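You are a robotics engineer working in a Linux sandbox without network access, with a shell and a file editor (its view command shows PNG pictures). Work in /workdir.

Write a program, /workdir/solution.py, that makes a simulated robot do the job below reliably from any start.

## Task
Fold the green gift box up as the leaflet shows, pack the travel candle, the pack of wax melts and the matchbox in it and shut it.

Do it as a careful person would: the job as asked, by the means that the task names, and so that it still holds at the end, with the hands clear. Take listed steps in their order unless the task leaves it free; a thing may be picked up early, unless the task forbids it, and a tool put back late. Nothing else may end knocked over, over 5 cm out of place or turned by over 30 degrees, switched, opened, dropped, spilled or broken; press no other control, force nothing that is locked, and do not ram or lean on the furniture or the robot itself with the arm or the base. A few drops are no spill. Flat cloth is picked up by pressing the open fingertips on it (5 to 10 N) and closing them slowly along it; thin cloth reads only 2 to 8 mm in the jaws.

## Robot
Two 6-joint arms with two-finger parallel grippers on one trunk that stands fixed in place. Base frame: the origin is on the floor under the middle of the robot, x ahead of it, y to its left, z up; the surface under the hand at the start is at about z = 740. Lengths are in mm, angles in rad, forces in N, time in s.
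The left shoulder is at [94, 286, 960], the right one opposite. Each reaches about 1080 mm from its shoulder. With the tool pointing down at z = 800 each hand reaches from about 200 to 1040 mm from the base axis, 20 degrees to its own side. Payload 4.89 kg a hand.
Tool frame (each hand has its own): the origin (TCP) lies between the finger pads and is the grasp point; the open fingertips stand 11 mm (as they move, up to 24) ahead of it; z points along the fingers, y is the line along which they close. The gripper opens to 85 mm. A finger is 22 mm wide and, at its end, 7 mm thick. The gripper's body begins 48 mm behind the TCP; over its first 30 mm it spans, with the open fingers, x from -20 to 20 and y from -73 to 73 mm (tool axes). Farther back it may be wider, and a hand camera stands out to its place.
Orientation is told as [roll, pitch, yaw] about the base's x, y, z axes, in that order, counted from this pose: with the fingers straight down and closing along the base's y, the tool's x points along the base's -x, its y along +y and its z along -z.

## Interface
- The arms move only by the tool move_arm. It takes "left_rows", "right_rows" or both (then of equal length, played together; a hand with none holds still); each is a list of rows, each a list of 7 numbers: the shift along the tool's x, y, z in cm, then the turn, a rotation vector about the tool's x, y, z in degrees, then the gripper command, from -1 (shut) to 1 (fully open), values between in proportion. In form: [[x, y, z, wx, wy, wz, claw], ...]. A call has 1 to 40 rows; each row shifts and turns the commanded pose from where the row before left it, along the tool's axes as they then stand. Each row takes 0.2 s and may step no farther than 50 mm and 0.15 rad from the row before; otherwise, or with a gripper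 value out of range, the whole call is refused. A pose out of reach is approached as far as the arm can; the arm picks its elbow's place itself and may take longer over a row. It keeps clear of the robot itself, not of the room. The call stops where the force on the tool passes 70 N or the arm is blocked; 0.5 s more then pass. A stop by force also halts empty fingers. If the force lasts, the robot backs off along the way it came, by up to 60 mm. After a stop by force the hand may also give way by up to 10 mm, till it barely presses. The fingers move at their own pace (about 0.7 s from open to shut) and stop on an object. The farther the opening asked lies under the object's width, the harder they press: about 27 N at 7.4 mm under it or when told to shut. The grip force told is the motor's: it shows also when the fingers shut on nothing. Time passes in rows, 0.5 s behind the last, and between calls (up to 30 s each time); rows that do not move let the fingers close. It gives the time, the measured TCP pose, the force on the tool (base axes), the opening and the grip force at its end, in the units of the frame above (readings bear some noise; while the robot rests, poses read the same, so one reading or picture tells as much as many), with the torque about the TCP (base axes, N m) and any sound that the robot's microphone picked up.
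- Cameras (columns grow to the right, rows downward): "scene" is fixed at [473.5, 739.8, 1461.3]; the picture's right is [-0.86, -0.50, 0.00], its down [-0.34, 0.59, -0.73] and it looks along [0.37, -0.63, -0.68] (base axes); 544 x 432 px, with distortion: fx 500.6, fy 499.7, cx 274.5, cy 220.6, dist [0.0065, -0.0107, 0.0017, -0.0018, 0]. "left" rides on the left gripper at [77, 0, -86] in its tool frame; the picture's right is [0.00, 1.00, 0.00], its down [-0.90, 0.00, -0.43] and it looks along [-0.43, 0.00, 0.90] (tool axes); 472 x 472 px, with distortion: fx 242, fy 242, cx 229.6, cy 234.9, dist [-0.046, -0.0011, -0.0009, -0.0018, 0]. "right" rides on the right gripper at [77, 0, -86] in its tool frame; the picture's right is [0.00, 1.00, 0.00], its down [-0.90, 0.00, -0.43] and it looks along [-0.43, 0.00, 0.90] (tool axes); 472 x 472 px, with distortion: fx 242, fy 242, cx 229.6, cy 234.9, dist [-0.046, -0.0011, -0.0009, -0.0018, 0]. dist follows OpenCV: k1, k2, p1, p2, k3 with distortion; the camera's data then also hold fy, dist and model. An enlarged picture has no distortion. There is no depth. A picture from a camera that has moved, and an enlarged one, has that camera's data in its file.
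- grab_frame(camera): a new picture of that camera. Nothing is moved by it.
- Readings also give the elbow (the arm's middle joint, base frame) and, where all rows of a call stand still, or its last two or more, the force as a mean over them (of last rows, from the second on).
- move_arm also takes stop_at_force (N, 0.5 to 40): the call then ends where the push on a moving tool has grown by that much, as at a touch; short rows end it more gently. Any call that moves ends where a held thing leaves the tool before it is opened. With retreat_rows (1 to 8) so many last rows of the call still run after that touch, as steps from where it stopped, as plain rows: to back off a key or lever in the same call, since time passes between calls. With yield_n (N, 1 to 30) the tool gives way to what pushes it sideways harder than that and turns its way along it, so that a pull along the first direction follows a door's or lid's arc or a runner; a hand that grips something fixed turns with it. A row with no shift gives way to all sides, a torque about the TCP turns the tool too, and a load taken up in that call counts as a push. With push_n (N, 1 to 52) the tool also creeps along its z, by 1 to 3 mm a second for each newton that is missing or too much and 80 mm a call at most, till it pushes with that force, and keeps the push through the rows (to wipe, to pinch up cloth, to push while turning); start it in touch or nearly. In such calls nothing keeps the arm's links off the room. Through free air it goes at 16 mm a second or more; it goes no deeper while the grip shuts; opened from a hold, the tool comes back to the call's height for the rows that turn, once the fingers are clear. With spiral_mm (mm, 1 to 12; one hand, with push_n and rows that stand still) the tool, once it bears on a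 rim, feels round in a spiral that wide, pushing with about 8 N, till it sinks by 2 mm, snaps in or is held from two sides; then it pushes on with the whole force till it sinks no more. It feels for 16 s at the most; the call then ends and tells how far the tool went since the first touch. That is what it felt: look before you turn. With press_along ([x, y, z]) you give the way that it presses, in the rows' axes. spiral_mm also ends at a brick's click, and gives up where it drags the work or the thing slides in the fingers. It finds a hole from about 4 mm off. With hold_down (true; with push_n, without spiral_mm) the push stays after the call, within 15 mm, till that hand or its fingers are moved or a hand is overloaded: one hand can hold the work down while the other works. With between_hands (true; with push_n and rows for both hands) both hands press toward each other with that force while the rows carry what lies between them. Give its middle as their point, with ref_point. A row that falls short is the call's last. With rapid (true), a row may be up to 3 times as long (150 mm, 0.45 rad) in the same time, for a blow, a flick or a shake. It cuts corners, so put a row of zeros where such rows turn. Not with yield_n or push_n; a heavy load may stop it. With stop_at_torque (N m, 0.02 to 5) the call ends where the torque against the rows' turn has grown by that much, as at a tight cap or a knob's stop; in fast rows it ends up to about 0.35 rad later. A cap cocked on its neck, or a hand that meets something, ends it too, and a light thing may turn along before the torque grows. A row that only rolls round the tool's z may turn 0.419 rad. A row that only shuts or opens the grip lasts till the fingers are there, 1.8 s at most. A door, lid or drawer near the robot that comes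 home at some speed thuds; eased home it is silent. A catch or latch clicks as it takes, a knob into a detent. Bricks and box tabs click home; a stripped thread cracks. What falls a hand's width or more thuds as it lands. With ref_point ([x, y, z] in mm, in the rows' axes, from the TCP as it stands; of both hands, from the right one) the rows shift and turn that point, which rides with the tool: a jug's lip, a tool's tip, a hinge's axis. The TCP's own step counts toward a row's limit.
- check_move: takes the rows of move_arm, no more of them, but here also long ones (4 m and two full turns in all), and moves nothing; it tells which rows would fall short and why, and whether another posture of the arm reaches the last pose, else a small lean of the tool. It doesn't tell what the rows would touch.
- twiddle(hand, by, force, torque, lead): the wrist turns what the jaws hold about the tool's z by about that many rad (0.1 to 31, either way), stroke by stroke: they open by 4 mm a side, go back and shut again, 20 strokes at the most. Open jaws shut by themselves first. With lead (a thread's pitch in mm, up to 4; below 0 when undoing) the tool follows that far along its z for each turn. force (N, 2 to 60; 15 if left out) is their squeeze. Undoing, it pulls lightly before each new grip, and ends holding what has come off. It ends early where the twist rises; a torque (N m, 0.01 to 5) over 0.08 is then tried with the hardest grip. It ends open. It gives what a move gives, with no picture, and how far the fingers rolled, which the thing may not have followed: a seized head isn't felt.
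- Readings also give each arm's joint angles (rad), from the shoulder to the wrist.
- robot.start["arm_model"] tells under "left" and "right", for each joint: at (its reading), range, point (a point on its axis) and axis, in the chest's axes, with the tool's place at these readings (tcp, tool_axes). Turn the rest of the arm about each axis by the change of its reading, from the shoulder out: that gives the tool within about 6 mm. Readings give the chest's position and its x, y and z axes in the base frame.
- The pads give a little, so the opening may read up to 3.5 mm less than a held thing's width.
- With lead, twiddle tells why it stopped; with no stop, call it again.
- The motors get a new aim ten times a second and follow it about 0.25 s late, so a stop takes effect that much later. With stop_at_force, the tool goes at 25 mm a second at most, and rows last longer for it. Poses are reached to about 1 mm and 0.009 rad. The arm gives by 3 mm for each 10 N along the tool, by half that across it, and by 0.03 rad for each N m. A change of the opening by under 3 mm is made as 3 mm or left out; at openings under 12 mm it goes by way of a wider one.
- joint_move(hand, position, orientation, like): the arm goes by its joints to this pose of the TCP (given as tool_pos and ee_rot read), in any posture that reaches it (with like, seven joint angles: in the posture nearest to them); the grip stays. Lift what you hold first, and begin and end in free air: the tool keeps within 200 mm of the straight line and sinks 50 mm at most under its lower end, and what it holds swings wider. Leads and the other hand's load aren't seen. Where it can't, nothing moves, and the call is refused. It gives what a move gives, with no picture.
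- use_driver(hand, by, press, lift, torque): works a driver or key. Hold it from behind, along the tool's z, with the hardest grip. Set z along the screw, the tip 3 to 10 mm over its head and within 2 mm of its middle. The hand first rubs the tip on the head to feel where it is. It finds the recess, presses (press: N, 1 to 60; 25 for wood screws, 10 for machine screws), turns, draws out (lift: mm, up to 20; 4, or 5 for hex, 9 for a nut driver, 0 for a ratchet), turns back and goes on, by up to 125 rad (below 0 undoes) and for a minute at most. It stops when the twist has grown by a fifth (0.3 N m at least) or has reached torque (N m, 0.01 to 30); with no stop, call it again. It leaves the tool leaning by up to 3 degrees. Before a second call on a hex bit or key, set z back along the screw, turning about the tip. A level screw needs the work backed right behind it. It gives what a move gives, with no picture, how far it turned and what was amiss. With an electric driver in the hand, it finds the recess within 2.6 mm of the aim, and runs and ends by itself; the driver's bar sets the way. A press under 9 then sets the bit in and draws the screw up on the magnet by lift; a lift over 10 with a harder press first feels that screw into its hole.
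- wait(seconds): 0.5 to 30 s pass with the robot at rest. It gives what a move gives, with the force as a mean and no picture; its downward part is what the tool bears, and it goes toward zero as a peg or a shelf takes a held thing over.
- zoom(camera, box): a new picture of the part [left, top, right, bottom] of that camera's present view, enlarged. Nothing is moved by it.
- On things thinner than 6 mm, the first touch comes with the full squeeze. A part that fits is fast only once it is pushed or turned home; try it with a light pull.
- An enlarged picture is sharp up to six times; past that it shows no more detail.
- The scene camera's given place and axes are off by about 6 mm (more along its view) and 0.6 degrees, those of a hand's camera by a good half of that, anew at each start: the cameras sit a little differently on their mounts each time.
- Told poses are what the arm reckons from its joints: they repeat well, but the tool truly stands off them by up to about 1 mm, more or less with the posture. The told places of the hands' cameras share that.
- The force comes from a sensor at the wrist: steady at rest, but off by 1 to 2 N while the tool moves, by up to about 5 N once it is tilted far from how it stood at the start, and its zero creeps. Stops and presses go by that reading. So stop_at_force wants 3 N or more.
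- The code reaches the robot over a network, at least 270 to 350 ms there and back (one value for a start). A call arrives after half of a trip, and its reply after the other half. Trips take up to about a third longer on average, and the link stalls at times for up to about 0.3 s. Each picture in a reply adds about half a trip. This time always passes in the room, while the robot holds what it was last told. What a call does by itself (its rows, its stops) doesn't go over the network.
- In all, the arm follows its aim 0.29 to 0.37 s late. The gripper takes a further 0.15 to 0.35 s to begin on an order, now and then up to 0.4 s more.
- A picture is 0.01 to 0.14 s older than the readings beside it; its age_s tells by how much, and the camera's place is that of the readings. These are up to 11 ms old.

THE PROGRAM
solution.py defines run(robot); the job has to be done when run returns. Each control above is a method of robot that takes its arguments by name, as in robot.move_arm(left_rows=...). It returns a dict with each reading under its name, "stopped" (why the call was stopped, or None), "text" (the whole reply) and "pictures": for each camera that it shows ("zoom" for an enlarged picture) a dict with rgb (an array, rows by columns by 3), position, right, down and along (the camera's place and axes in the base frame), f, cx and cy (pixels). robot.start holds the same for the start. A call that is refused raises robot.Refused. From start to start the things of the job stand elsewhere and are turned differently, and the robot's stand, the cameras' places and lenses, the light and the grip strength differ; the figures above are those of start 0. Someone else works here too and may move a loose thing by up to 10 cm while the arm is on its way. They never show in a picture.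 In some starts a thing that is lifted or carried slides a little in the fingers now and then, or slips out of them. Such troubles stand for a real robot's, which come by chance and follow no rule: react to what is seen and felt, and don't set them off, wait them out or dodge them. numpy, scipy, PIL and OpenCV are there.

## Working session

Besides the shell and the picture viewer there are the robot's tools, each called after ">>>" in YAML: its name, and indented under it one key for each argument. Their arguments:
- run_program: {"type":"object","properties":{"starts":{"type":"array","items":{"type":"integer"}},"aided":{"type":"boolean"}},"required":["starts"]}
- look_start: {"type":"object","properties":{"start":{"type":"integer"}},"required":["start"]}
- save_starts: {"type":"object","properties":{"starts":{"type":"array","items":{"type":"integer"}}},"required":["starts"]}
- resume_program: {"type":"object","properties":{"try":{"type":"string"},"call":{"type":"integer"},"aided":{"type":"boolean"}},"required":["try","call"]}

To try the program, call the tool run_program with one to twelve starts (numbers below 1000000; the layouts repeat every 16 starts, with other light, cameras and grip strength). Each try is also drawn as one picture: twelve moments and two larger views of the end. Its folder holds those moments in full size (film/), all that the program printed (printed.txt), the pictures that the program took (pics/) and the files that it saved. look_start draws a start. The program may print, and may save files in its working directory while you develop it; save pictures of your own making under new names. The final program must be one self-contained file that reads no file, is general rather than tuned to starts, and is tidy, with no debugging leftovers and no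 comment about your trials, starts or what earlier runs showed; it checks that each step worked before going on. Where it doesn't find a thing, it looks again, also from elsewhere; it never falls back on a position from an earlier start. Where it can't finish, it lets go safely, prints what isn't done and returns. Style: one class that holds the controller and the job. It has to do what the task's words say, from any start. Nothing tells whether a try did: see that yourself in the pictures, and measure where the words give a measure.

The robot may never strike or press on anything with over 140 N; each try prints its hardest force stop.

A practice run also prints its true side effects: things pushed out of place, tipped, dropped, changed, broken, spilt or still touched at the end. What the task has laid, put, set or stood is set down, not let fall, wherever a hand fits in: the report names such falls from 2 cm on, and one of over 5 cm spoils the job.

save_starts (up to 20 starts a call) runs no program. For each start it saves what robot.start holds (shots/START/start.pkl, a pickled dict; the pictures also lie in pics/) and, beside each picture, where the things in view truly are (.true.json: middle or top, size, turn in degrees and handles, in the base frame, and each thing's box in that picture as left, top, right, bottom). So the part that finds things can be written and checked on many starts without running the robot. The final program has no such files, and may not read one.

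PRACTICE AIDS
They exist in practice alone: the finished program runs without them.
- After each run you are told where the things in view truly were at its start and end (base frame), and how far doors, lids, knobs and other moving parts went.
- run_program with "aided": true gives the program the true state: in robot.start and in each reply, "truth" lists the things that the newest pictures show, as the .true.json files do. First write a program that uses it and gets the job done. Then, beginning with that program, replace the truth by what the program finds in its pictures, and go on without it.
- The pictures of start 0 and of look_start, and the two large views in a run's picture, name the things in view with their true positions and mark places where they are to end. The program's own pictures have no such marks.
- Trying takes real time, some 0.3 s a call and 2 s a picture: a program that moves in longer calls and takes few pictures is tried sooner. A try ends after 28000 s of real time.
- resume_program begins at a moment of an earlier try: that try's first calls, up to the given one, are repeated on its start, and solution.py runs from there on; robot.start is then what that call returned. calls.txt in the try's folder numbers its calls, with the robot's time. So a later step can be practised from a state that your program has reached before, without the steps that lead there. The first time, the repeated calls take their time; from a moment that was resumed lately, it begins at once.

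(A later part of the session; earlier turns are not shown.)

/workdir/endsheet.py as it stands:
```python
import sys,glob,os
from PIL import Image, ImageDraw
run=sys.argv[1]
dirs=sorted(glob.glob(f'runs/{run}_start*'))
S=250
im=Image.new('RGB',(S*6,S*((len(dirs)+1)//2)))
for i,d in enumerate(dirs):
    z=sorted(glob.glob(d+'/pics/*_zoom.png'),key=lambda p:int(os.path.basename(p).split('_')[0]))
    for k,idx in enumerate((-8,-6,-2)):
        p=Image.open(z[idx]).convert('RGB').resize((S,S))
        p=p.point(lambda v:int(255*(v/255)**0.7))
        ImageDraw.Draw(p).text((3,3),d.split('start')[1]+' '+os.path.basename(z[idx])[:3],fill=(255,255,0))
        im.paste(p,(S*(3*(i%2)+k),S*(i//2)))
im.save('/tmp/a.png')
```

```bash
cd /workdir && sed -n 1290,1936p solution.py | head -420
```

```text
        """Points of the table that the card or an arm will pass low over while the box is folded."""
        middle, card = flat(0, BALANCE_Y), card_points({})[::2] - (0, BALANCE_Y, 0)
        stops = [self.box, *self.drag_stops(), *(self.places[stage] for stage in STAGES[1:-2])]
        points = [carry(blend(a @ middle, b @ middle, share), card)
                  for a, b in zip(stops, stops[1:]) for share in np.linspace(0, 1, 12)]
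        points += [carry(blend(stops[-1], self.places["packing"], share), FACES["floor"] * 1.3) for share in (0.3, 0.7, 1)]
        points += [carry(self.places["first wall"] @ motion, FACES[self.holder + " inner"])
                   for motion in (flat(0, 0, -SIDE[self.holder] * self.swing * share) for share in (0.3, 0.7, 1))]
        for stage, scenes in zip(STAGES, (edge_stage(self.holder), tipping_stage(self.holder), ear_stage(self.holder),
                                          first_wall_stage(self.holder, self.swing), second_wall_stage(OTHER[self.holder]))):
            for hand, path in (item for scene in scenes for item in scene.items()):
                balls = swept(hand, self.places[stage] @ poses_of(path))
                points.append(balls[balls[:, 2] - balls[:, 3] < TABLE_Z + 35, :3])
        return cKDTree(np.vstack(points)[:, :2])

    # ------------------------------------------------------------------ handling the things

    def clear_ground(self):
        """Moves the things that lie in the way of the folding, or that the open box would put out of reach."""
        self.spot_things(THINGS, [self.view("scene")])
        ground = self.needed_ground()
        for name in THINGS:
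            if ground.query(self.things[name][:2, 3])[0] < 55 or not self.in_reach(name, self.things[name], HANDS, moving_grips(name)):
                self.put_aside(name, ground, 1.5)

    def packers(self, box):
        return [hand for hand in HANDS if hand == self.closer or self.ease(box, [{hand: path} for path in packing_paths()]) > 3]

    def in_reach(self, name, pose, hands, grips):
        """Whether the thing can be taken at and about this pose while the box stands open at its place for packing."""
        card = carry(self.places["packing"], card_points(OPEN_BOX))
        return all(self.fitting_grips(name, shifted(pose, 12 * way), hands, grips, card) for way in (0 * X, X, Y, -Y, -X))

    def fitting_grips(self, name, pose, hands, grips, card=None):
        """Cost, hand, grip and opening of the ways to take the thing at this pose, the cheapest first."""
        near, found = self.loose_points(name, card), []
        for hand, (grip, width) in itertools.product(hands, grips):
            at = pose @ grip
            joints = solve_arm(hand, [at, shifted(at, 35 * UP), backed(at, 115)])
            if not np.isnan(joints).any() and joints[:, 2].min() > 0.3 and np.ptp(joints[:, 5]) < 2:
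                balls = place_arm(hand, joints, min(85, width + 20))[1]
                if self.room(balls, near).min() > 0:
                    cost = 12 * abs(at[2, 2] + 1) + (width > 60) + abs(joints[0] - self.joints(hand)) @ LEVERS / 1500
                    found.append((cost, hand, grip, width))
        return sorted(found, key=lambda way: way[0])

    def seek_thing(self, name, hand):
        """Looks for a thing: by the hand's camera as it stands, then from higher up, then from all round."""
        before = self.things[name]
        return (self.spot_things([name], [self.close_up(hand, before[:3, 3], 130)], before)
                or self.spot_things([name], [self.look(hand, before[:3, 3], 230, UP, 380)], before)
                or any(self.spot_things([name], [view, self.view("scene")]) for view in self.roam()))

    def find_thing(self, name, hand):
        if not self.seek_thing(name, hand):
            raise RuntimeError(f"the {name} is not to be seen")

    def take(self, name, hand, grip, width):
        """Picks a thing up, unless it turns out to lie elsewhere. Returns whether it is held."""
        before = self.things[name]
        self.travel(hand, backed(before @ grip, 115), min(85, width + 20))
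        above = self.aim[hand]
        self.find_thing(name, hand)
        at = self.things[name] @ grip
        if gap(at, before @ grip) > 25 or np.linalg.norm(turn_between(at, above)) > 0.3 or not reachable(hand, [at, backed(at, 45)]):
            return False
        if gap(above, self.aim[hand]) > 1:
            self.travel(hand, above)
        self.go(hand, backed(at, 45), backed(at, 28))
        if self.go(hand, at, step=5, stop_at_force=7):
            self.set_jaw(hand, width - 3.5)
            if self.carries(hand) and self.now[hand + "_opening"] < width + 3:
                self.load[hand] = name
                self.busy.add(hand)
                if self.go(hand, shifted(at, 35 * UP), step=12):
                    return True
        self.let_go(hand, min(85, width + 20))
        return False

    def carries(self, hand):
        return self.now[hand + "_grasp_force"] > 3 or self.now[hand + "_opening"] > self.jaw[hand] + 2

    def let_go(self, hand, opening):
        self.load[hand] = None
        self.withdraw(hand, 25, 30, opening)

    def set_down(self, hand, pose):
        """Lowers the load till it stands, at this pose of the hand or above it. Returns whether it was still held."""
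        if self.go(hand, shifted(pose, 9 * UP), step=3.5, stop_at_force=5):
            touched = not self.go(hand, shifted(pose, -2 * UP), step=1.5, stop_at_force=3)
            if touched and self.aim[hand][2, 3] < pose[2, 3]:
                self.go(hand, pose)
        return self.carries(hand)

    def put_aside(self, name, ground, detour):
        """Moves a thing to a near free spot off `ground`. A spot from which it cannot be packed costs `detour` more."""
        packers, height = self.packers(self.places["packing"]), THINGS[name]["size"][2]
        spots = grid(np.arange(self.ends[0] + 80, self.ends[1] - 80, 25), np.arange(70, 500, 25), height / 2).reshape(-1, 3)
        spots = carry(self.table, spots[self.clutter.query(spots[:, :2])[0] > 110])
        spots = spots[ground.query(spots[:, :2])[0] > 80]

        def choose():
            free, now = spots, self.things[name]
            for other, pose in self.things.items():
                free = free[np.linalg.norm(free - pose[:3, 3], axis=1) > (50 if other == name else 115)]
            ways = self.fitting_grips(name, now, set(HANDS) - self.busy, moving_grips(name))[:10]
            moves = [(way[0] + np.linalg.norm(spot - now[:3, 3]) / 150 + abs(change) / 200, spot, change, *way[1:])
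                     for way in ways for spot in free for change in (0, 35, -35, 75, -75)]
            best = np.inf,
            for cost, spot, change, hand, *grip in sorted(moves, key=lambda move: move[0]):
                if cost >= best[0]:
                    break
                goal = rigid(spot, now[:3, :3] @ turn(UP, change))
                if reachable(hand, goal @ grip[0]) and self.fitting_grips(name, goal, [hand], [grip]):
                    if not self.in_reach(name, goal, packers, packing_grips(name)):
                        cost += detour if self.in_reach(name, goal, [hand], [grip]) else detour + 4
                    best = min(best, (cost, goal, hand, *grip), key=lambda move: move[0])
            if len(best) == 1:
                raise RuntimeError(f"the {name} cannot be moved to a free spot")
            return best[1:]

        for _ in range(7):
            goal, hand, grip, width = choose()
            if self.take(name, hand, grip, width):
                arrived = self.travel(hand, shifted(goal @ grip, 35 * UP)) and self.set_down(hand, goal @ grip)
                self.note_place(name, hand, grip)
                self.let_go(hand, min(85, width + 20))
                if arrived:
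                    return
                self.find_thing(name, hand)
        raise RuntimeError(f"the {name} cannot be picked up")

    def pack_things(self):
        for name in THINGS:
            self.snags = 0
            for _ in range(10):
                if self.pack(name):
                    self.packed.append(name)
                    break
            else:
                raise RuntimeError(f"the {name} does not get into the box")

    def pack(self, name):
        """Tries to put a thing into the box. Returns whether it lies there."""
        thing = THINGS[name]
        ways = self.fitting_grips(name, self.things[name], self.packers(self.box), packing_grips(name))
        if not ways:
            self.put_aside(name, cKDTree(carry(self.box, card_points(self.angles) * 1.6)[:, :2]), 20)
            return False
        _, hand, grip, width = ways[0]
        if not self.take(name, hand, grip, width):
            return False
        place = self.free_place(name)
        path = moved(self.box, packing_path(name, place))
        push = moved(self.box, pushing_path(name)) if thing["push"] and place == (*thing["place"], 0) else []
        held = self.travel(hand, path[0], then=path + push) and self.go(hand, path[1], step=15) and self.set_down(hand, path[-1])
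        if held and (self.aim[hand] - path[-1])[2, 3] > 14 + 8 * (self.snags > 2):
            # It has met a wall or another thing. It goes back to where it lay, to be gripped anew.
            self.snags += 1
            lay = self.things[name] @ grip
            if self.go(hand, path[1], path[0], step=15) and self.travel(hand, shifted(lay, 35 * UP)):
                self.set_down(hand, lay)
        self.note_place(name, hand, grip)
        self.load[hand] = None
        self.set_jaw(hand, width + (7 if push else 4))
        if push and gap(self.aim[hand], path[-1]) < 15 and self.go(hand, push[0], step=3, stop_at_force=4):
            self.go(hand, *push[1:], step=6, twist=0.08)
            self.go(hand, shifted(self.aim[hand], -5 * np.sign(thing["push"][0]) * self.box[:3, 0]))
        self.withdraw(hand, 85)
        return self.check_packed(name, hand)

    def check_packed(self, name, hand):
        """Returns whether the thing is in the box, and sees to it that it leaves room for the rest."""
        for nudges_left in (2, 1, 0):
            views = self.locate_box((hand, (0, -0.3, 1)), creases=("lid",))
            self.spot_things(self.packed, views, self.box)
            if not self.spot_things([name], views, self.box) and not self.seek_thing(name, hand):
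                if self.spot_tumbled(name, views[0]):
                    return True
                raise RuntimeError(f"the {name} is not to be seen")
            if (abs(within(self.box, self.things[name])[:2, 3]) > (HALF_X - 12, HALF_Y - 6)).any():
                return False
            if not (nudges_left and self.nudge(name, hand)):
                return True

    def nudge(self, name, hand):
        """Moves a thing that lies in the way of the next one or of the lid's flaps. The smooth tin slides under a
        light press; the others are pushed from the side if the fingers fit in there. Returns whether it was tried."""
        thing, lying = THINGS[name], within(self.box, self.things[name])
        at, outline = lying[:2, 3], carry(lying, top_points(name))[:, :2]
        extent = abs(outline - at).max(0)
        goal = np.clip(np.add(thing["place"], thing["push"]) if thing["push"] else at, extent - (73, 43), (73, 50) - extent)
        shift, side, y = goal - at, np.sign(goal - at)[0], np.clip(at[1], -20, 14)
        if abs(shift[0]) < 8 and (name != CANDLE or abs(shift[1]) < 25):
            return False
        if name == CANDLE:
            path = nudging_path((at[0], y), CARD + thing["size"][2] + 7, shift)
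        else:
            beside = vec(side * (np.min(side * outline[abs(outline[:, 1] - y) < 12, 0], initial=HALF_X) - 18), y)
            if abs(beside[0]) > 55 or (abs(self.packed_points() - beside) < (15, 13)).all(1).any():
                return False
            path = nudging_path(beside, 8, (shift[0] + 5 * side, 0))
        path = moved(self.box, path)
        self.travel(hand, path[0], 0, then=path)
        self.go(hand, path[1], step=15)
        clear = self.go(hand, path[2], step=4, stop_at_force=4)
        if clear and name == CANDLE:
            self.press(hand, 4)
            self.press(hand, 4, shifted(path[3], (self.aim[hand] - path[3])[2, 3] * UP), step=5)
        elif clear:
            self.go(hand, path[3], step=4, stop_at_force=6)
            self.go(hand, shifted(self.aim[hand], -6 * side * self.box[:3, 0]))
        self.withdraw(hand, 85)
        return clear

    def packed_points(self):
        points = [carry(within(self.box, self.things[name]), top_points(name))[:, :2] for name in self.packed]
        return np.vstack(points + [(0, 4 * HALF_Y)])

    def free_place(self, name):
        """Where the thing and the fingers beside it have room among the packed things; else on the last of them."""
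        (length, width, _), planned, taken = THINGS[name]["size"], THINGS[name]["place"], self.packed_points()

        def room(place, offset=(0, 0), reach=(width / 2, length / 2)):
            return (abs(taken - place - offset) - reach).max(1).min()

        def finger_room(place, thickness):
            return room(place, (0, -THINGS[name]["offset"]), (width / 2 + thickness, 12))

        def merit(place):
            return min(3.5, room(place)) + min(2, finger_room(place, 9)) / 1.5 - np.hypot(*np.subtract(place, planned)) / 30

        best = max(itertools.product(range(-28, 29), range(length // 2 - 44, 49 - length // 2, 2)), key=merit)
        if not self.packed or room(best) > 1 and self.snags < 2:
            # A finger thickens above its tip. In a narrow gap it stays a little higher, or it would wedge a neighbour aside.
            return *best, 7 * (finger_room(best, 15) < 0)
        beneath = self.packed[-1]
        return *np.clip(within(self.box, self.things[beneath])[:2, 3], (-46, -6), (46, 12)), THINGS[beneath]["size"][2]

    def note_place(self, name, hand, grip):
        """A thing that is let go or lost lies about under the hand."""
        pose = self.pose(hand) @ np.linalg.inv(grip)
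        self.things[name] = flat(*pose[:2, 3], heading_of(pose), self.things[name][2, 3])

    # ------------------------------------------------------------------ folding

    def steer(self, hand, grip, path):
        """A path of the box's frame in the base frame, for a hand that now holds the box as `grip` means it to."""
        return [self.box @ pose @ within(self.box @ grip, self.aim[hand]) for pose in path]

    def holds(self, hand, low=0.7, high=3.5):
        return low < self.now[hand + "_opening"] < high

    def grip_card(self, hand, grip, opening=30.0, back=55.0, low=0.7, high=3.5):
        """Takes hold of a panel; the shut jaws must read between `low` and `high`."""
        self.travel(hand, backed(self.box @ grip, back), opening, then=[self.box @ grip])
        if self.go(hand, self.box @ grip, step=5, stop_at_force=8):
            self.set_jaw(hand, 0)
            if self.holds(hand, low, high):
                self.busy.add(hand)
                return True
        self.withdraw(hand, back, opening=opening)
        return False

    def hold(self, hand, grip, **options):
        """Takes hold of the standing box, looking for it anew after a miss."""
        for _ in range(3):
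            if self.grip_card(hand, grip, **options):
                return
            self.locate_box((hand, (0.5 * SIDE[hand], -0.4, 1)), creases=("lid" if self.packed else "back",))
        raise RuntimeError(f"the {hand} hand does not get hold of the box")

    def pin(self, hand, pose, newtons):
        """Comes down on the card with shut fingertips and keeps it pressed."""
        self.travel(hand, shifted(self.box @ pose, 30 * UP), 0, then=[self.box @ pose])
        self.go(hand, self.box @ pose)
        self.press(hand, newtons, hold_down=True)
        self.busy.add(hand)

    def drag(self, goal, slack):
        """Slides the blank under two open fingertips, stroke by stroke, till it is within `slack` (x, y, heading) of
        the goal. The fingertips slip a little, so each stroke is made longer by what the last one fell short."""
        middle, gains = flat(0, BALANCE_Y), vec(0.85, 0.85)
        for _ in range(14):
            start = self.box @ middle
            error = within(goal @ middle, start)
            if (abs(vec(*error[:2, 3], heading_of(error))) < slack).all():
                return
            share = min(1, 150 / (gap(start, goal @ middle) + 1), 65 / (abs(heading_of(error)) + 1))
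            shift, angle = (goal @ middle - start)[:3, 3] * share / gains[0], -heading_of(error) * share / gains[1]
            for part in (1, 0.5, 0.25):
                stops = [shifted(start @ flat(0, 0, angle * s), shift * s) for s in np.linspace(0, part, 7)]
                hand, path = self.best_stroke(stops)
                if hand:
                    break
            else:
                raise RuntimeError("the blank is out of reach")
            self.travel(hand, backed(path[0], 40), 85, then=path)
            self.go(hand, path[0])
            self.press(hand, 8)
            self.press(hand, 8, *(shifted(pose, (self.aim[hand] - path[0])[2, 3] * UP) for pose in path[1:]), step=10, twist=0.07)
            self.withdraw(hand, 45)
            self.box = shifted(start @ flat(0, 0, angle * part * gains[1]), shift * part * gains[0]) @ np.linalg.inv(middle)
            self.locate_box((hand, UP))
            asked = part * vec(np.linalg.norm(shift), abs(angle))
            done = vec(gap(start, self.box @ middle), abs(heading_of(within(start, self.box))))
            gains = np.where(asked > (40, 15), np.clip(done / (asked + 1e-6), 0.6, 1), gains)
        raise RuntimeError("the blank cannot be slid to its place")

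    def best_stroke(self, stops):
        """The hand and the path that take the blank's middle through these poses. Fingertips that only twist on the
        spot would slip, so they press where the card travels far."""
        twist, strokes = np.linalg.norm(turn_between(stops[0], stops[-1])), []
        for (x, y), heading in itertools.product(((0, 0), (153, -BALANCE_Y), (-153, -BALANCE_Y), (0, 145)), range(0, 360, 20)):
            path = np.array(stops) @ flat(x, y, heading) @ tool((0, 0, 6), -UP, Y, 85)
            slip = max(0, 180 * twist - gap(path[0], path[-1])) / (180 * twist + 5)
            if min(carry(within(self.table, pose), [(0, 45, 0), (0, -45, 0)])[:, 1].min() for pose in path) > 15:
                strokes += [(abs(solve_arm(hand, path[0])[0] - self.joints(hand)) @ LEVERS + 8000 * slip + 2 * np.hypot(x, y),
                             hand, path) for hand in HANDS if reachable(hand, path)]
        for _, hand, path in sorted(strokes, key=lambda stroke: stroke[0]):
            if self.ease(np.eye(4), [{hand: np.array([backed(path[0], 40), *path])}]) > 10:
                return hand, path
        return None, None

    def take_blank(self):
        """Slides the blank till its front wall overhangs the table's edge, and takes hold of that wall."""
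        holder, helper = self.holder, OTHER[self.holder]
        for _ in range(4):
            self.clear_ground()
            *turning, edge = self.drag_stops()
            for stop in turning:
                self.drag(stop, (35, 35, 15))
            self.drag(edge, (20, 7, 3.5))
            if not self.calibrated:
                # The flat blank, seen from several sides, shows how the cameras truly sit on their mounts.
                self.locate_box(*((hand, way, camera) for hand in HANDS for way, camera in (
                    ((0.4 * SIDE[hand], 0, 1), X), ((0.8 * SIDE[hand], -0.6, 1), -Y), ((0, -0.2, 1), -X))),
                    creases=("front",))
                self.calibrated = True
            self.pin(helper, table_pin(helper, "floor"), 12)
            self.locate_box((holder, (0.6 * SIDE[holder], -0.5, 1)), creases=("front",))
            error = within(edge, self.box)
            held = abs(error[1, 3]) < 12 and abs(error[0, 3]) < 35 and self.grip_card(holder, front_grip(holder, 30), 70, 45)
            self.withdraw(helper, 0, 30)
            if held:
                self.go(holder, *moved(self.box, [front_grip(holder, 40), shifted(front_grip(holder, 50), UP)]))
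                self.angles["front"] = 50
                return
        raise RuntimeError("the front wall cannot be gripped")

    def slide_to(self, hand, stage, then=(), shapes=None):
        """The hand that holds the box takes it to the place of a stage. The other arm first clears the way for this,
        for the hand's poses `then`, and for the card, whose points are `shapes`."""
        place, shapes = self.places[stage], card_points(self.angles) if shapes is None else shapes
        for bulge in (0, 30, 60, 90):
            # A straight way may pass too close to the shoulder.
            stops = [shifted(blend(self.box, place, share), bulge * sin(180 * share) * self.table[:3, 1])
                     for share in np.linspace(0, 1, 7)]
            path = [stop @ within(self.box, self.aim[hand]) for stop in stops]
            if reachable(hand, path[1:-1]):
                break
        card = np.vstack([carry(stop, shapes[::4]) for stop in stops[::2]])
        self.make_way(OTHER[hand], np.vstack([swept(hand, path + moved(place, then)), as_balls(card, 15)]))
        self.go(hand, *path[1:], step=12, twist=0.06)
        self.note_box(place)

    def raise_walls(self):
        """Folds the back and the front wall far beyond upright, so that they spring back to about upright."""
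        holder, helper = self.holder, OTHER[self.holder]
        self.slide_to(holder, "tipping", tipping_path(holder))
        self.locate_box((helper, (0.6 * SIDE[helper], 0.2, 1)))
        self.pin(helper, table_pin(helper, "tuck"), 20)
        path = self.steer(holder, tipping_path(holder)[0], tipping_path(holder))
        lowering = [shifted(front_grip(holder, 90 - tipped, tipped), (1 + 3 * sin(tipped)) * UP) for tipped in range(80, -1, -10)]
        grip = within(self.box @ tipping_path(holder)[0], self.aim[holder])
        self.go(holder, *path, step=15)
        self.wait(20)
        self.go(holder, *path[:7:-1], self.box @ lowering[0] @ grip, step=15)
        self.withdraw(helper, 0, 30)
        lying, shapes = self.box, []
        for tipped in (0, 40, 80):
            self.box, self.angles = lying @ hinge((0, HALF_Y, 0), -X, tipped), {"front": 90 - tipped, "back": 66 + tipped / 6}
            shapes.append(carry(within(lying, self.box), card_points(self.angles)))
        self.make_way(helper, as_balls(carry(lying, np.vstack(shapes)[::4]), 25))
        self.box = lying
        self.slide_to(holder, "ears", lowering, np.vstack(shapes))
        self.go(holder, *(self.box @ pose @ grip for pose in lowering), step=15)
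        standing = self.aim[holder]
        self.go(holder, shifted(standing, -9 * UP), step=1, stop_at_force=4)
        self.go(holder, shifted(standing, max(-6, self.pose(holder)[2, 3] - standing[2, 3] + 0.3) * UP), None)
        if not self.holds(holder):
            raise RuntimeError("the blank has slipped from the hand")
        self.angles = {"front": 90, "back": 66, "lid": -0.5}
        self.locate_box((helper, (0.9 * SIDE[helper], -0.2, 1)), (helper, (0.5 * SIDE[helper], 0.4, 1)), creases=("back",))
        if self.angles["back"] < 45:
            raise RuntimeError("the back wall does not stay up")
        self.set_front_wall(holder, helper)

    def set_front_wall(self, holder, helper):
        """The helper keeps the lid back meanwhile, or the holder's wrist would catch on the lid's wing."""
        leaning = moved(self.box, leaning_path(helper))
        self.travel(helper, leaning[0], 0, then=leaning)
        self.go(helper, *leaning[1:], step=12)
        self.busy.add(helper)
        path = self.steer(holder, front_grip(holder), [front_grip(holder, angle) for angle in np.linspace(90, 142, 8)])
        self.go(holder, *path, step=15)
        self.wait(20)
        self.go(holder, *path[::-1], step=15)
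        self.go(helper, *leaning[::-1], step=15)
        self.withdraw(helper, 30)

    def sweep(self, hand, path, back, away, seconds):
        """Folds a flap along the path with shut fingertips, lets the crease set, and backs off."""
        path = moved(self.box, path)
        self.travel(hand, path[0], 0, then=path)
        self.go(hand, *path[1:], step=12)
        self.wait(seconds)
        self.go(hand, *path[:-back:-1], step=15)
        self.go(hand, shifted(self.aim[hand], self.box[:3, :3] @ away))
        self.settle(hand)
```

```bash
cd /workdir && python3 endsheet.py 068 && cp /tmp/a.png /tmp/end068.png; for d in runs/068_start*; do echo $d $(ls $d/pics/*_zoom.png | xargs -n1 basename | cut -c1-3 | tail -14 | tr '\n' ' '); done; sed -n 1710,1936p solution.py
```

```text
runs/068_start600 283 301 302 304 317 318 329 330 343 344 355 356 371 372
runs/068_start601 323 324 327 341 353 354 365 366 379 380 391 392 407 408
runs/068_start602 273 291 292 294 307 308 320 321 334 335 346 347 362 363
runs/068_start603 294 295 297 311 325 326 337 338 351 352 362 363 379 380
runs/068_start604 296 297 298 300 312 313 325 326 339 340 351 352 367 368
runs/068_start605 295 311 312 315 328 329 341 342 355 356 367 368 383 384
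runs/068_start606 311 327 328 330 344 345 356 357 370 371 381 382 397 398
runs/068_start607 343 358 360 362 374 375 386 387 400 401 412 413 428 429
runs/068_start608 263 280 281 283 297 298 309 310 323 324 335 336 352 353
runs/068_start609 327 328 330 342 356 357 368 369 382 383 394 395 410 411
runs/068_start610 290 303 315 316 327 328 341 342 353 354 365 366 381 382
runs/068_start611 329 337 339 352 364 365 376 377 390 391 402 403 418 419

    def fold_ears(self):
        for hand in (OTHER[self.holder], self.holder):
            if hand in self.busy:
                self.hold(OTHER[hand], front_grip(OTHER[hand]))
                self.withdraw(hand, opening=30)
            ears = [f"{hand} {wall} ear" for wall in ("back", "front")]
            for attempt in range(4):
                flat_ears = [ear for ear in ears if self.angles.get(ear, 0) < 55]
                if not flat_ears:
                    break
                if attempt == 3:
                    raise RuntimeError(f"the {flat_ears[0]} does not stay in")
                for ear in flat_ears:
                    self.sweep(hand, ear_path(hand, ear.split()[1]), 8, (SIDE[hand] * 40, 0, 55), 12)
                    self.angles[ear] = 90
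                self.locate_box((hand, (0.7 * SIDE[hand], -0.2, 1)), creases=("back", hand + " wing", *ears))

    def raise_side_wall(self, hand, grip, swing):
        """The other hand, which holds the box by `grip`, tilts it till this hand can get under the side wall."""
        holder, side, outer = OTHER[hand], SIDE[hand], hand + " outer"
        motions = tilting_motions(hand, swing)
        for _ in range(3):
            path = self.steer(holder, grip, [grip] + [motion @ grip for motion in motions[1:]])
            card = np.vstack([carry(self.box @ motion, card_points(self.angles)[::4]) for motion in motions])
            self.make_way(hand, np.vstack([swept(holder, path), as_balls(card, 15)]))
            self.go(holder, *path[1:], step=15)
            self.wait(8)
            self.go(holder, *path[::-1], step=15)
            self.angles[outer] = 25
            self.locate_box((hand, (0.9 * side, -0.7, 0.8)), creases=(outer, "back"))
            if self.angles[outer] > 15:
                break
        else:
            raise RuntimeError(f"the {outer} wall does not come off the table")
        path, (ready, opening) = moved(self.box, side_wall_path(hand)), moved(self.box, rolling_path(hand))[0]
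        self.travel(hand, shifted(path[0], 25 * UP), 0, then=path)
        self.go(hand, *path, step=12)
        self.wait(8)
        self.go(hand, path[-2], shifted(path[-3], 25 * side * self.box[:3, 0]), ready, step=15)
        self.set_jaw(hand, opening)
        self.angles[outer] = 50
        self.busy.add(hand)

    def roll_inner_wall(self, hand):
        """Rolls the inner wall over the ears, and pinches it against the outer wall, where its tabs catch."""
        path = moved(self.box, rolling_path(hand))
        self.go(hand, *path[1:7], None, None, step=8, twist=0.07)
        self.go(hand, *path[7:], None, None, step=8, twist=0.07)
        for attempt in range(4):
            for pose, opening in moved(self.box, pinching_path(hand))[2 * (attempt > 0):]:
                self.go(hand, (shifted(pose, -attempt * UP), opening), None, None, step=8)
            self.set_jaw(hand, 0)
            if self.now[hand + "_opening"] < 8.5:
                break
        if not self.holds(hand, 4.8, 8.5):
            raise RuntimeError(f"the {hand} inner wall has not rolled over")
        self.angles.update({name: angle for name, angle in OPEN_BOX.items() if not name.startswith(OTHER[hand])})

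    def fold_side_walls(self):
        first, second = self.holder, OTHER[self.holder]
        self.clicks = 0
        self.slide_to(second, "first wall")
        self.raise_side_wall(first, front_grip(second), self.swing)
        # While the first inner wall rolls over, the back wall must stand upright for its ear to fit under it.
        self.withdraw(second, opening=30)
        self.angles["front"] = 85
        for _ in range(3):
            self.locate_box((second, (SIDE[second], 0, 0.9)), creases=("back", "front", first + " outer"))
            if self.grip_card(second, ear_grip(second, self.angles["back"]), 34, 50):
                break
        else:
            raise RuntimeError("the back wall cannot be held")
        path = [ear_grip(second, angle) for angle in np.linspace(self.angles["back"], 88, 6)]
        self.go(second, *moved(self.box, path), None, None, step=8)
        self.roll_inner_wall(first)
        self.withdraw(first, 45, opening=26)
        self.hold(first, wall_grip(first), low=3, high=9)
        self.withdraw(second, 50, opening=30)
        self.slide_to(first, "second wall")
        self.raise_side_wall(second, wall_grip(first), 0)
        self.roll_inner_wall(second)
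        self.withdraw(second, opening=26)
        self.slide_to(first, "packing")
        self.withdraw(first, opening=26)

    def lock_walls(self):
        """Presses each rim harder and harder, till the two tabs of each inner wall have clicked into the floor."""
        first, second = self.holder, OTHER[self.holder]
        for attempt in range(3):
            self.locate_box((first if attempt else second, (0, -0.6, 1)), creases=("lid", "left rim", "right rim"))
            if self.clicks >= 4 or attempt == 2:
                break
            heights = [self.press_rim(hand, range(9, 19 + 6 * attempt, 3)) for hand in (second, first) if self.clicks < 4]
        if self.clicks < 4 and max(np.abs(heights)) > 3:
            raise RuntimeError("a side wall does not lock")
        self.angles.update({"front": 89, "left rim": 90, "right rim": 90})

    def press_rim(self, hand, forces):
        """Returns how much higher than on a finished wall the fingertips ended."""
        rim, clicks = self.box @ rim_press(hand), self.clicks
        self.travel(hand, shifted(rim, 25 * UP), 0, then=[rim])
        self.go(hand, shifted(rim, 4 * UP))
        for newtons in forces:
            self.press(hand, newtons, *[None] * 6)
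            if self.clicks >= min(4, clicks + 2):
                break
        height = (self.pose(hand) - rim)[2, 3]
        self.withdraw(hand, 45)
        return height

    # ------------------------------------------------------------------ shutting

    def fold_wings(self):
        closer, helper = self.closer, OTHER[self.closer]
        self.hold(closer, backed(wall_grip(closer), 12), low=3, high=9)
        self.bring_to("packing", packing_stage(closer))
        self.fold_wing(helper)
        self.bring_to("closing", closing_stage(closer))
        self.hold(helper, backed(wall_grip(helper), 12), low=3, high=9)
        self.withdraw(closer, opening=24)
        self.fold_wing(closer)

    def bring_to(self, stage, scenes):
        """The closing hand slides the box to the place of a stage, unless it lies near enough."""
        off, helper = within(self.places[stage], self.box), OTHER[self.closer]
        in_reach = all(reachable(hand, self.box @ poses_of(path)) for scene in scenes for hand, path in scene.items())
        if not in_reach or np.hypot(*off[:2, 3]) > 20 or abs(heading_of(off)) > 8:
            self.slide_to(self.closer, stage)
            self.locate_box((helper, (0.35 * SIDE[helper], -0.5, 1)), creases=("lid",))

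    def fold_wing(self, hand):
        wing, side = hand + " wing", SIDE[hand]
        for seconds in (10, 20, 30):
            self.sweep(hand, wing_path(hand), 8, (side * 60, -50, 50), seconds)
            self.angles[wing] = 90
            self.locate_box((hand, (0.35 * side, -0.5, 1)), creases=(wing, "lid", "tuck"))
            if self.angles[wing] > 85:
                return
        if self.angles[wing] < 78:
            raise RuntimeError(f"the lid's {wing} does not stay folded")

    def fold_tuck(self):
        hand = self.closer
        for seconds in (8, 20, 30):
            path = moved(self.box, tuck_path(hand, self.angles.get("lid", 0), self.angles.get("tuck", 0)))
            self.travel(hand, backed(path[0], 50), 50, then=path)
            self.go(hand, path[0])
            self.set_jaw(hand, 4.5)
            self.go(hand, *path[1:], step=12, twist=0.08)
            self.wait(seconds)
            self.go(hand, *(self.box @ tuck_fork(hand, *angles) for angles in ((-15, 75), (-3, 60), (8, 52))), step=12, twist=0.08)
            self.withdraw(hand, 50, opening=25)
            self.angles.update(lid=0, tuck=50)
            self.locate_box((hand, (SIDE[hand], -0.2, 0.7)), creases=("lid", "tuck"))
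            if self.angles["tuck"] > 44:
                break
        if self.angles["tuck"] < 36:
            raise RuntimeError("the tuck flap does not stay folded")

    def shut_lid(self):
        hand, holder = self.closer, OTHER[self.closer]
        self.withdraw(holder, opening=24)
        rim = self.box @ rim_hold(holder)
        self.travel(holder, shifted(rim, 35 * UP), 0, then=[rim])
        self.go(holder, shifted(rim, 5 * UP))
        self.go(holder, shifted(rim, -5 * UP), step=2, stop_at_force=4)
        self.press(holder, 18, hold_down=True)
        self.busy.add(holder)
        for attempt in range(3):
            path = lid_path(hand)
            if self.angles["lid"] > 58:
                # The tuck flap is in, and the lid only needs another push.
                path = [shifted(path[-3], 30 * UP)] + path[-3:]
            else:
                if attempt:
                    self.fold_tuck()
                path = curling_path(hand, self.angles["lid"], self.angles["tuck"]) + path
            path = moved(self.box, path)
            self.travel(hand, path[0], KNEE, then=path)
            if self.go(hand, *path[1:], step=5, twist=0.06, stop_at_force=12):
                self.press(hand, 8 + 4 * attempt, *[None] * 8)
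            self.withdraw(hand, 0, 60)
            self.wait(8)
            self.angles.update(lid=90, tuck=90)
            self.locate_box((hand, (SIDE[hand], -0.2, 0.6)), creases=("lid", "tuck"))
            if self.angles["lid"] > 86:
                return self.withdraw(holder, 30, 30)
        raise RuntimeError("the lid does not stay shut")

    # ------------------------------------------------------------------ the job

    def steps(self):
        return [("find the blank and the things", self.survey), ("take up the blank", self.take_blank),
                ("raise the front and back walls", self.raise_walls), ("fold the ears in", self.fold_ears),
                ("raise the side walls and roll the inner walls in", self.fold_side_walls), ("lock the side walls", self.lock_walls),
                ("pack the things", self.pack_things), ("fold the lid's wings", self.fold_wings),
                ("fold the tuck flap", self.fold_tuck), ("shut the lid", self.shut_lid)]

    def stand_clear(self):
        """Sets down what is still carried, lets go of the box and lifts the hands away."""
        for hand in HANDS:
            try:
                if self.load[hand]:
                    self.go(hand, shifted(self.aim[hand], (TABLE_Z - self.aim[hand][2, 3]) * UP), step=4, stop_at_force=4)
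                    self.let_go(hand, min(85, self.jaw[hand] + 12))
                elif hand in self.busy or self.aim[hand][2, 3] < TABLE_Z + 100:
                    self.withdraw(hand, 50, 15, max(self.jaw[hand], 26))
                if self.box is not None:
                    self.make_way(hand, as_balls(carry(self.box, card_points(self.angles))[::4], 100))
            except (RuntimeError, self.robot.Refused) as trouble:
                print(f"The {hand} hand is not clear: {trouble}.")

    def run(self):
        steps = self.steps()
        try:
            while steps:
                steps[0][1]()
                steps.pop(0)
            print("The box is folded, packed and shut.")
        except (RuntimeError, self.robot.Refused) as trouble:
            print(f"Stopped, as {trouble}. Not done: {'; '.join(what for what, _ in steps)}.")
        self.stand_clear()


def run(robot):
    GiftBoxJob(robot).run()
```

View /tmp/end068.png

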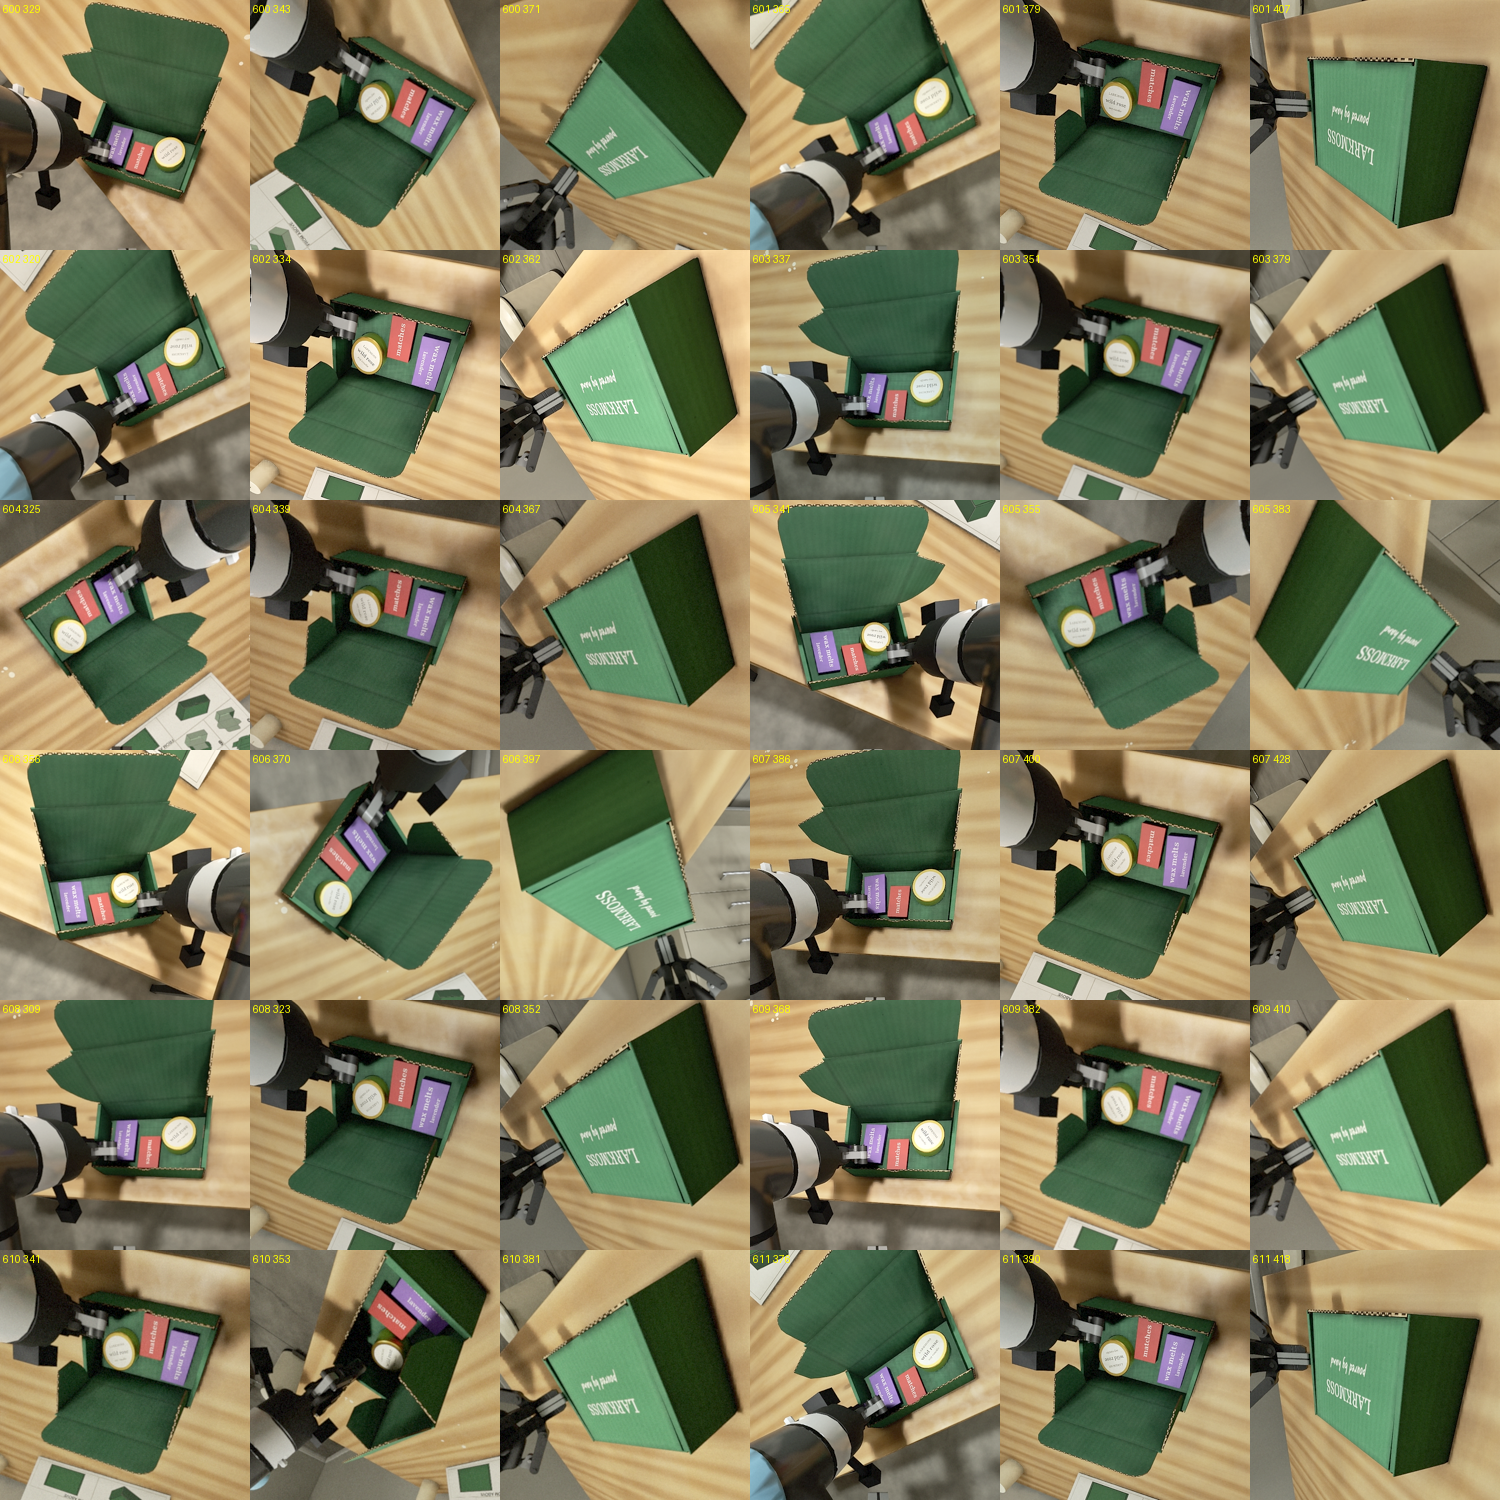

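```bash
cd /workdir && grep -n "slipped" solution.py; grep -n "def go" -A62 solution.py; head -5 runs/068_start607/calls.txt | cut -c1-400; cat runs/068_start607/printed.txt
```

```text
649:                print(f"The {self.load[hand]} has slipped from the {hand} hand.")
1681:            raise RuntimeError("the blank has slipped from the hand")
630:    def go(self, hand, *path, step=30.0, twist=0.12, **options):
631-        """Moves through poses or (pose, opening) pairs; None stands still for a row.
632-        Returns whether the end was reached without a touch or the loss of the load."""
633-        goals, pose, opening = [], self.aim[hand], self.jaw[hand]
634-        for entry in path:
635-            goal, width = entry if isinstance(entry, tuple) else (entry, opening)
636-            goal = pose if goal is None else goal
637-            need = max(gap(pose, goal) / step, np.linalg.norm(turn_between(pose, goal)) / twist)
638-            count = max(1, int(np.ceil(need - 1e-6)))
639-            goals += [(blend(pose, goal, k / count), opening + (width - opening) * k / count) for k in range(1, count + 1)]
640-            pose, opening = goal, width
641-        if hand not in self.yielding:
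642-            self.make_way(OTHER[hand], swept(hand, [pose for pose, _ in goals[::-2]]))
643-        for first in range(0, len(goals), 40):
644-            stopped, row = self.send(hand, goals[first:first + 40], options)
645-            if not stopped:
646-                continue
647-            rest = goals[first + row - 1:]
648-            if "left the tool" in stopped and self.load[hand]:
649-                print(f"The {self.load[hand]} has slipped from the {hand} hand.")
650-                return False
651-            if "left the tool" in stopped:
652-                # Card that only slides off the pads stops the move, too.
653-                return self.go(hand, *rest, step=step * 1.05, twist=twist * 1.05, **options)
654-            if "stop_at_force" in options:
655-                return False
656-            # A jolt, as of tabs that snap home, is over at once; so the hand feels its way on.
657-            if "force" in stopped and not options and self.go(hand, *rest, step=step * 1.05, twist=twist * 1.05, stop_at_force=15):
658-                return True
659-            raise RuntimeError(f"the {hand} hand was {stopped}")
660-        return True
661-
662-    def send(self, hand, goals, options):
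663-        """Plays up to 40 rows and keeps track of the commanded pose. Returns why and in which row it stopped."""
664-        poses = [self.aim[hand]] + [pose for pose, _ in goals]
665-        rows = [[*map(float, within(a, b)[:3, 3] / 10), *map(float, np.degrees(turn_between(a, b))),
666-                 float(np.clip(opening / 42.5 - 1, -1, 1))] for a, (b, opening) in zip(poses, goals)]
667-        self.take_reply(self.robot.move_arm(**{hand + "_rows": rows}, **options))
668-        stopped, at, row = self.now["stopped"], self.pose(hand), len(goals)
669-        self.aim[hand] = poses[-1]
670-        if stopped:
671-            named = re.search(r"row (\d+)", stopped)
672-            row = min(int(named.group(1)), row) if named else 1
673-            a, line = poses[row - 1], poses[row][:3, 3] - poses[row - 1][:3, 3]
674-            on_line = "row's line" in stopped and line @ line > 0.01
675-            self.aim[hand] = shifted(a, line * ((at - a)[:3, 3] @ line) / (line @ line)) if on_line else at
676-        elif hand + " hand out of reach" in self.now["text"]:
677-            self.aim[hand] = at
678-        elif "push_n" in options:
679-            self.aim[hand] = rigid(at[:3, 3] - 5 * UP, poses[-1][:3, :3])
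680-        self.jaw[hand] = goals[row - 1][1]
681-        return stopped, row
682-
683-    def take_reply(self, reply):
684-        self.now = reply
685-        self.clicks += sum(sounds.count("click") for sounds in re.findall(r"heard:(.*)", reply["text"]))
686-
687-    def settle(self, hand):
688-        """In free air, the commanded pose is the measured one."""
689-        at = self.pose(hand)
690-        self.aim[hand] = blend(self.aim[hand], at, 1.0 if gap(at, self.aim[hand]) > 1.6 else 0.3)
691-
692-    def set_jaw(self, hand, opening):
1 2.9 s move_arm
2 3.4 s zoom
3 5.8 s move_arm
4 6.2 s zoom
5 6.7 s grab_frame
The pack of wax melts has slipped from the right hand.
The pack of wax melts has slipped from the left hand.
The box is folded, packed and shut.
```

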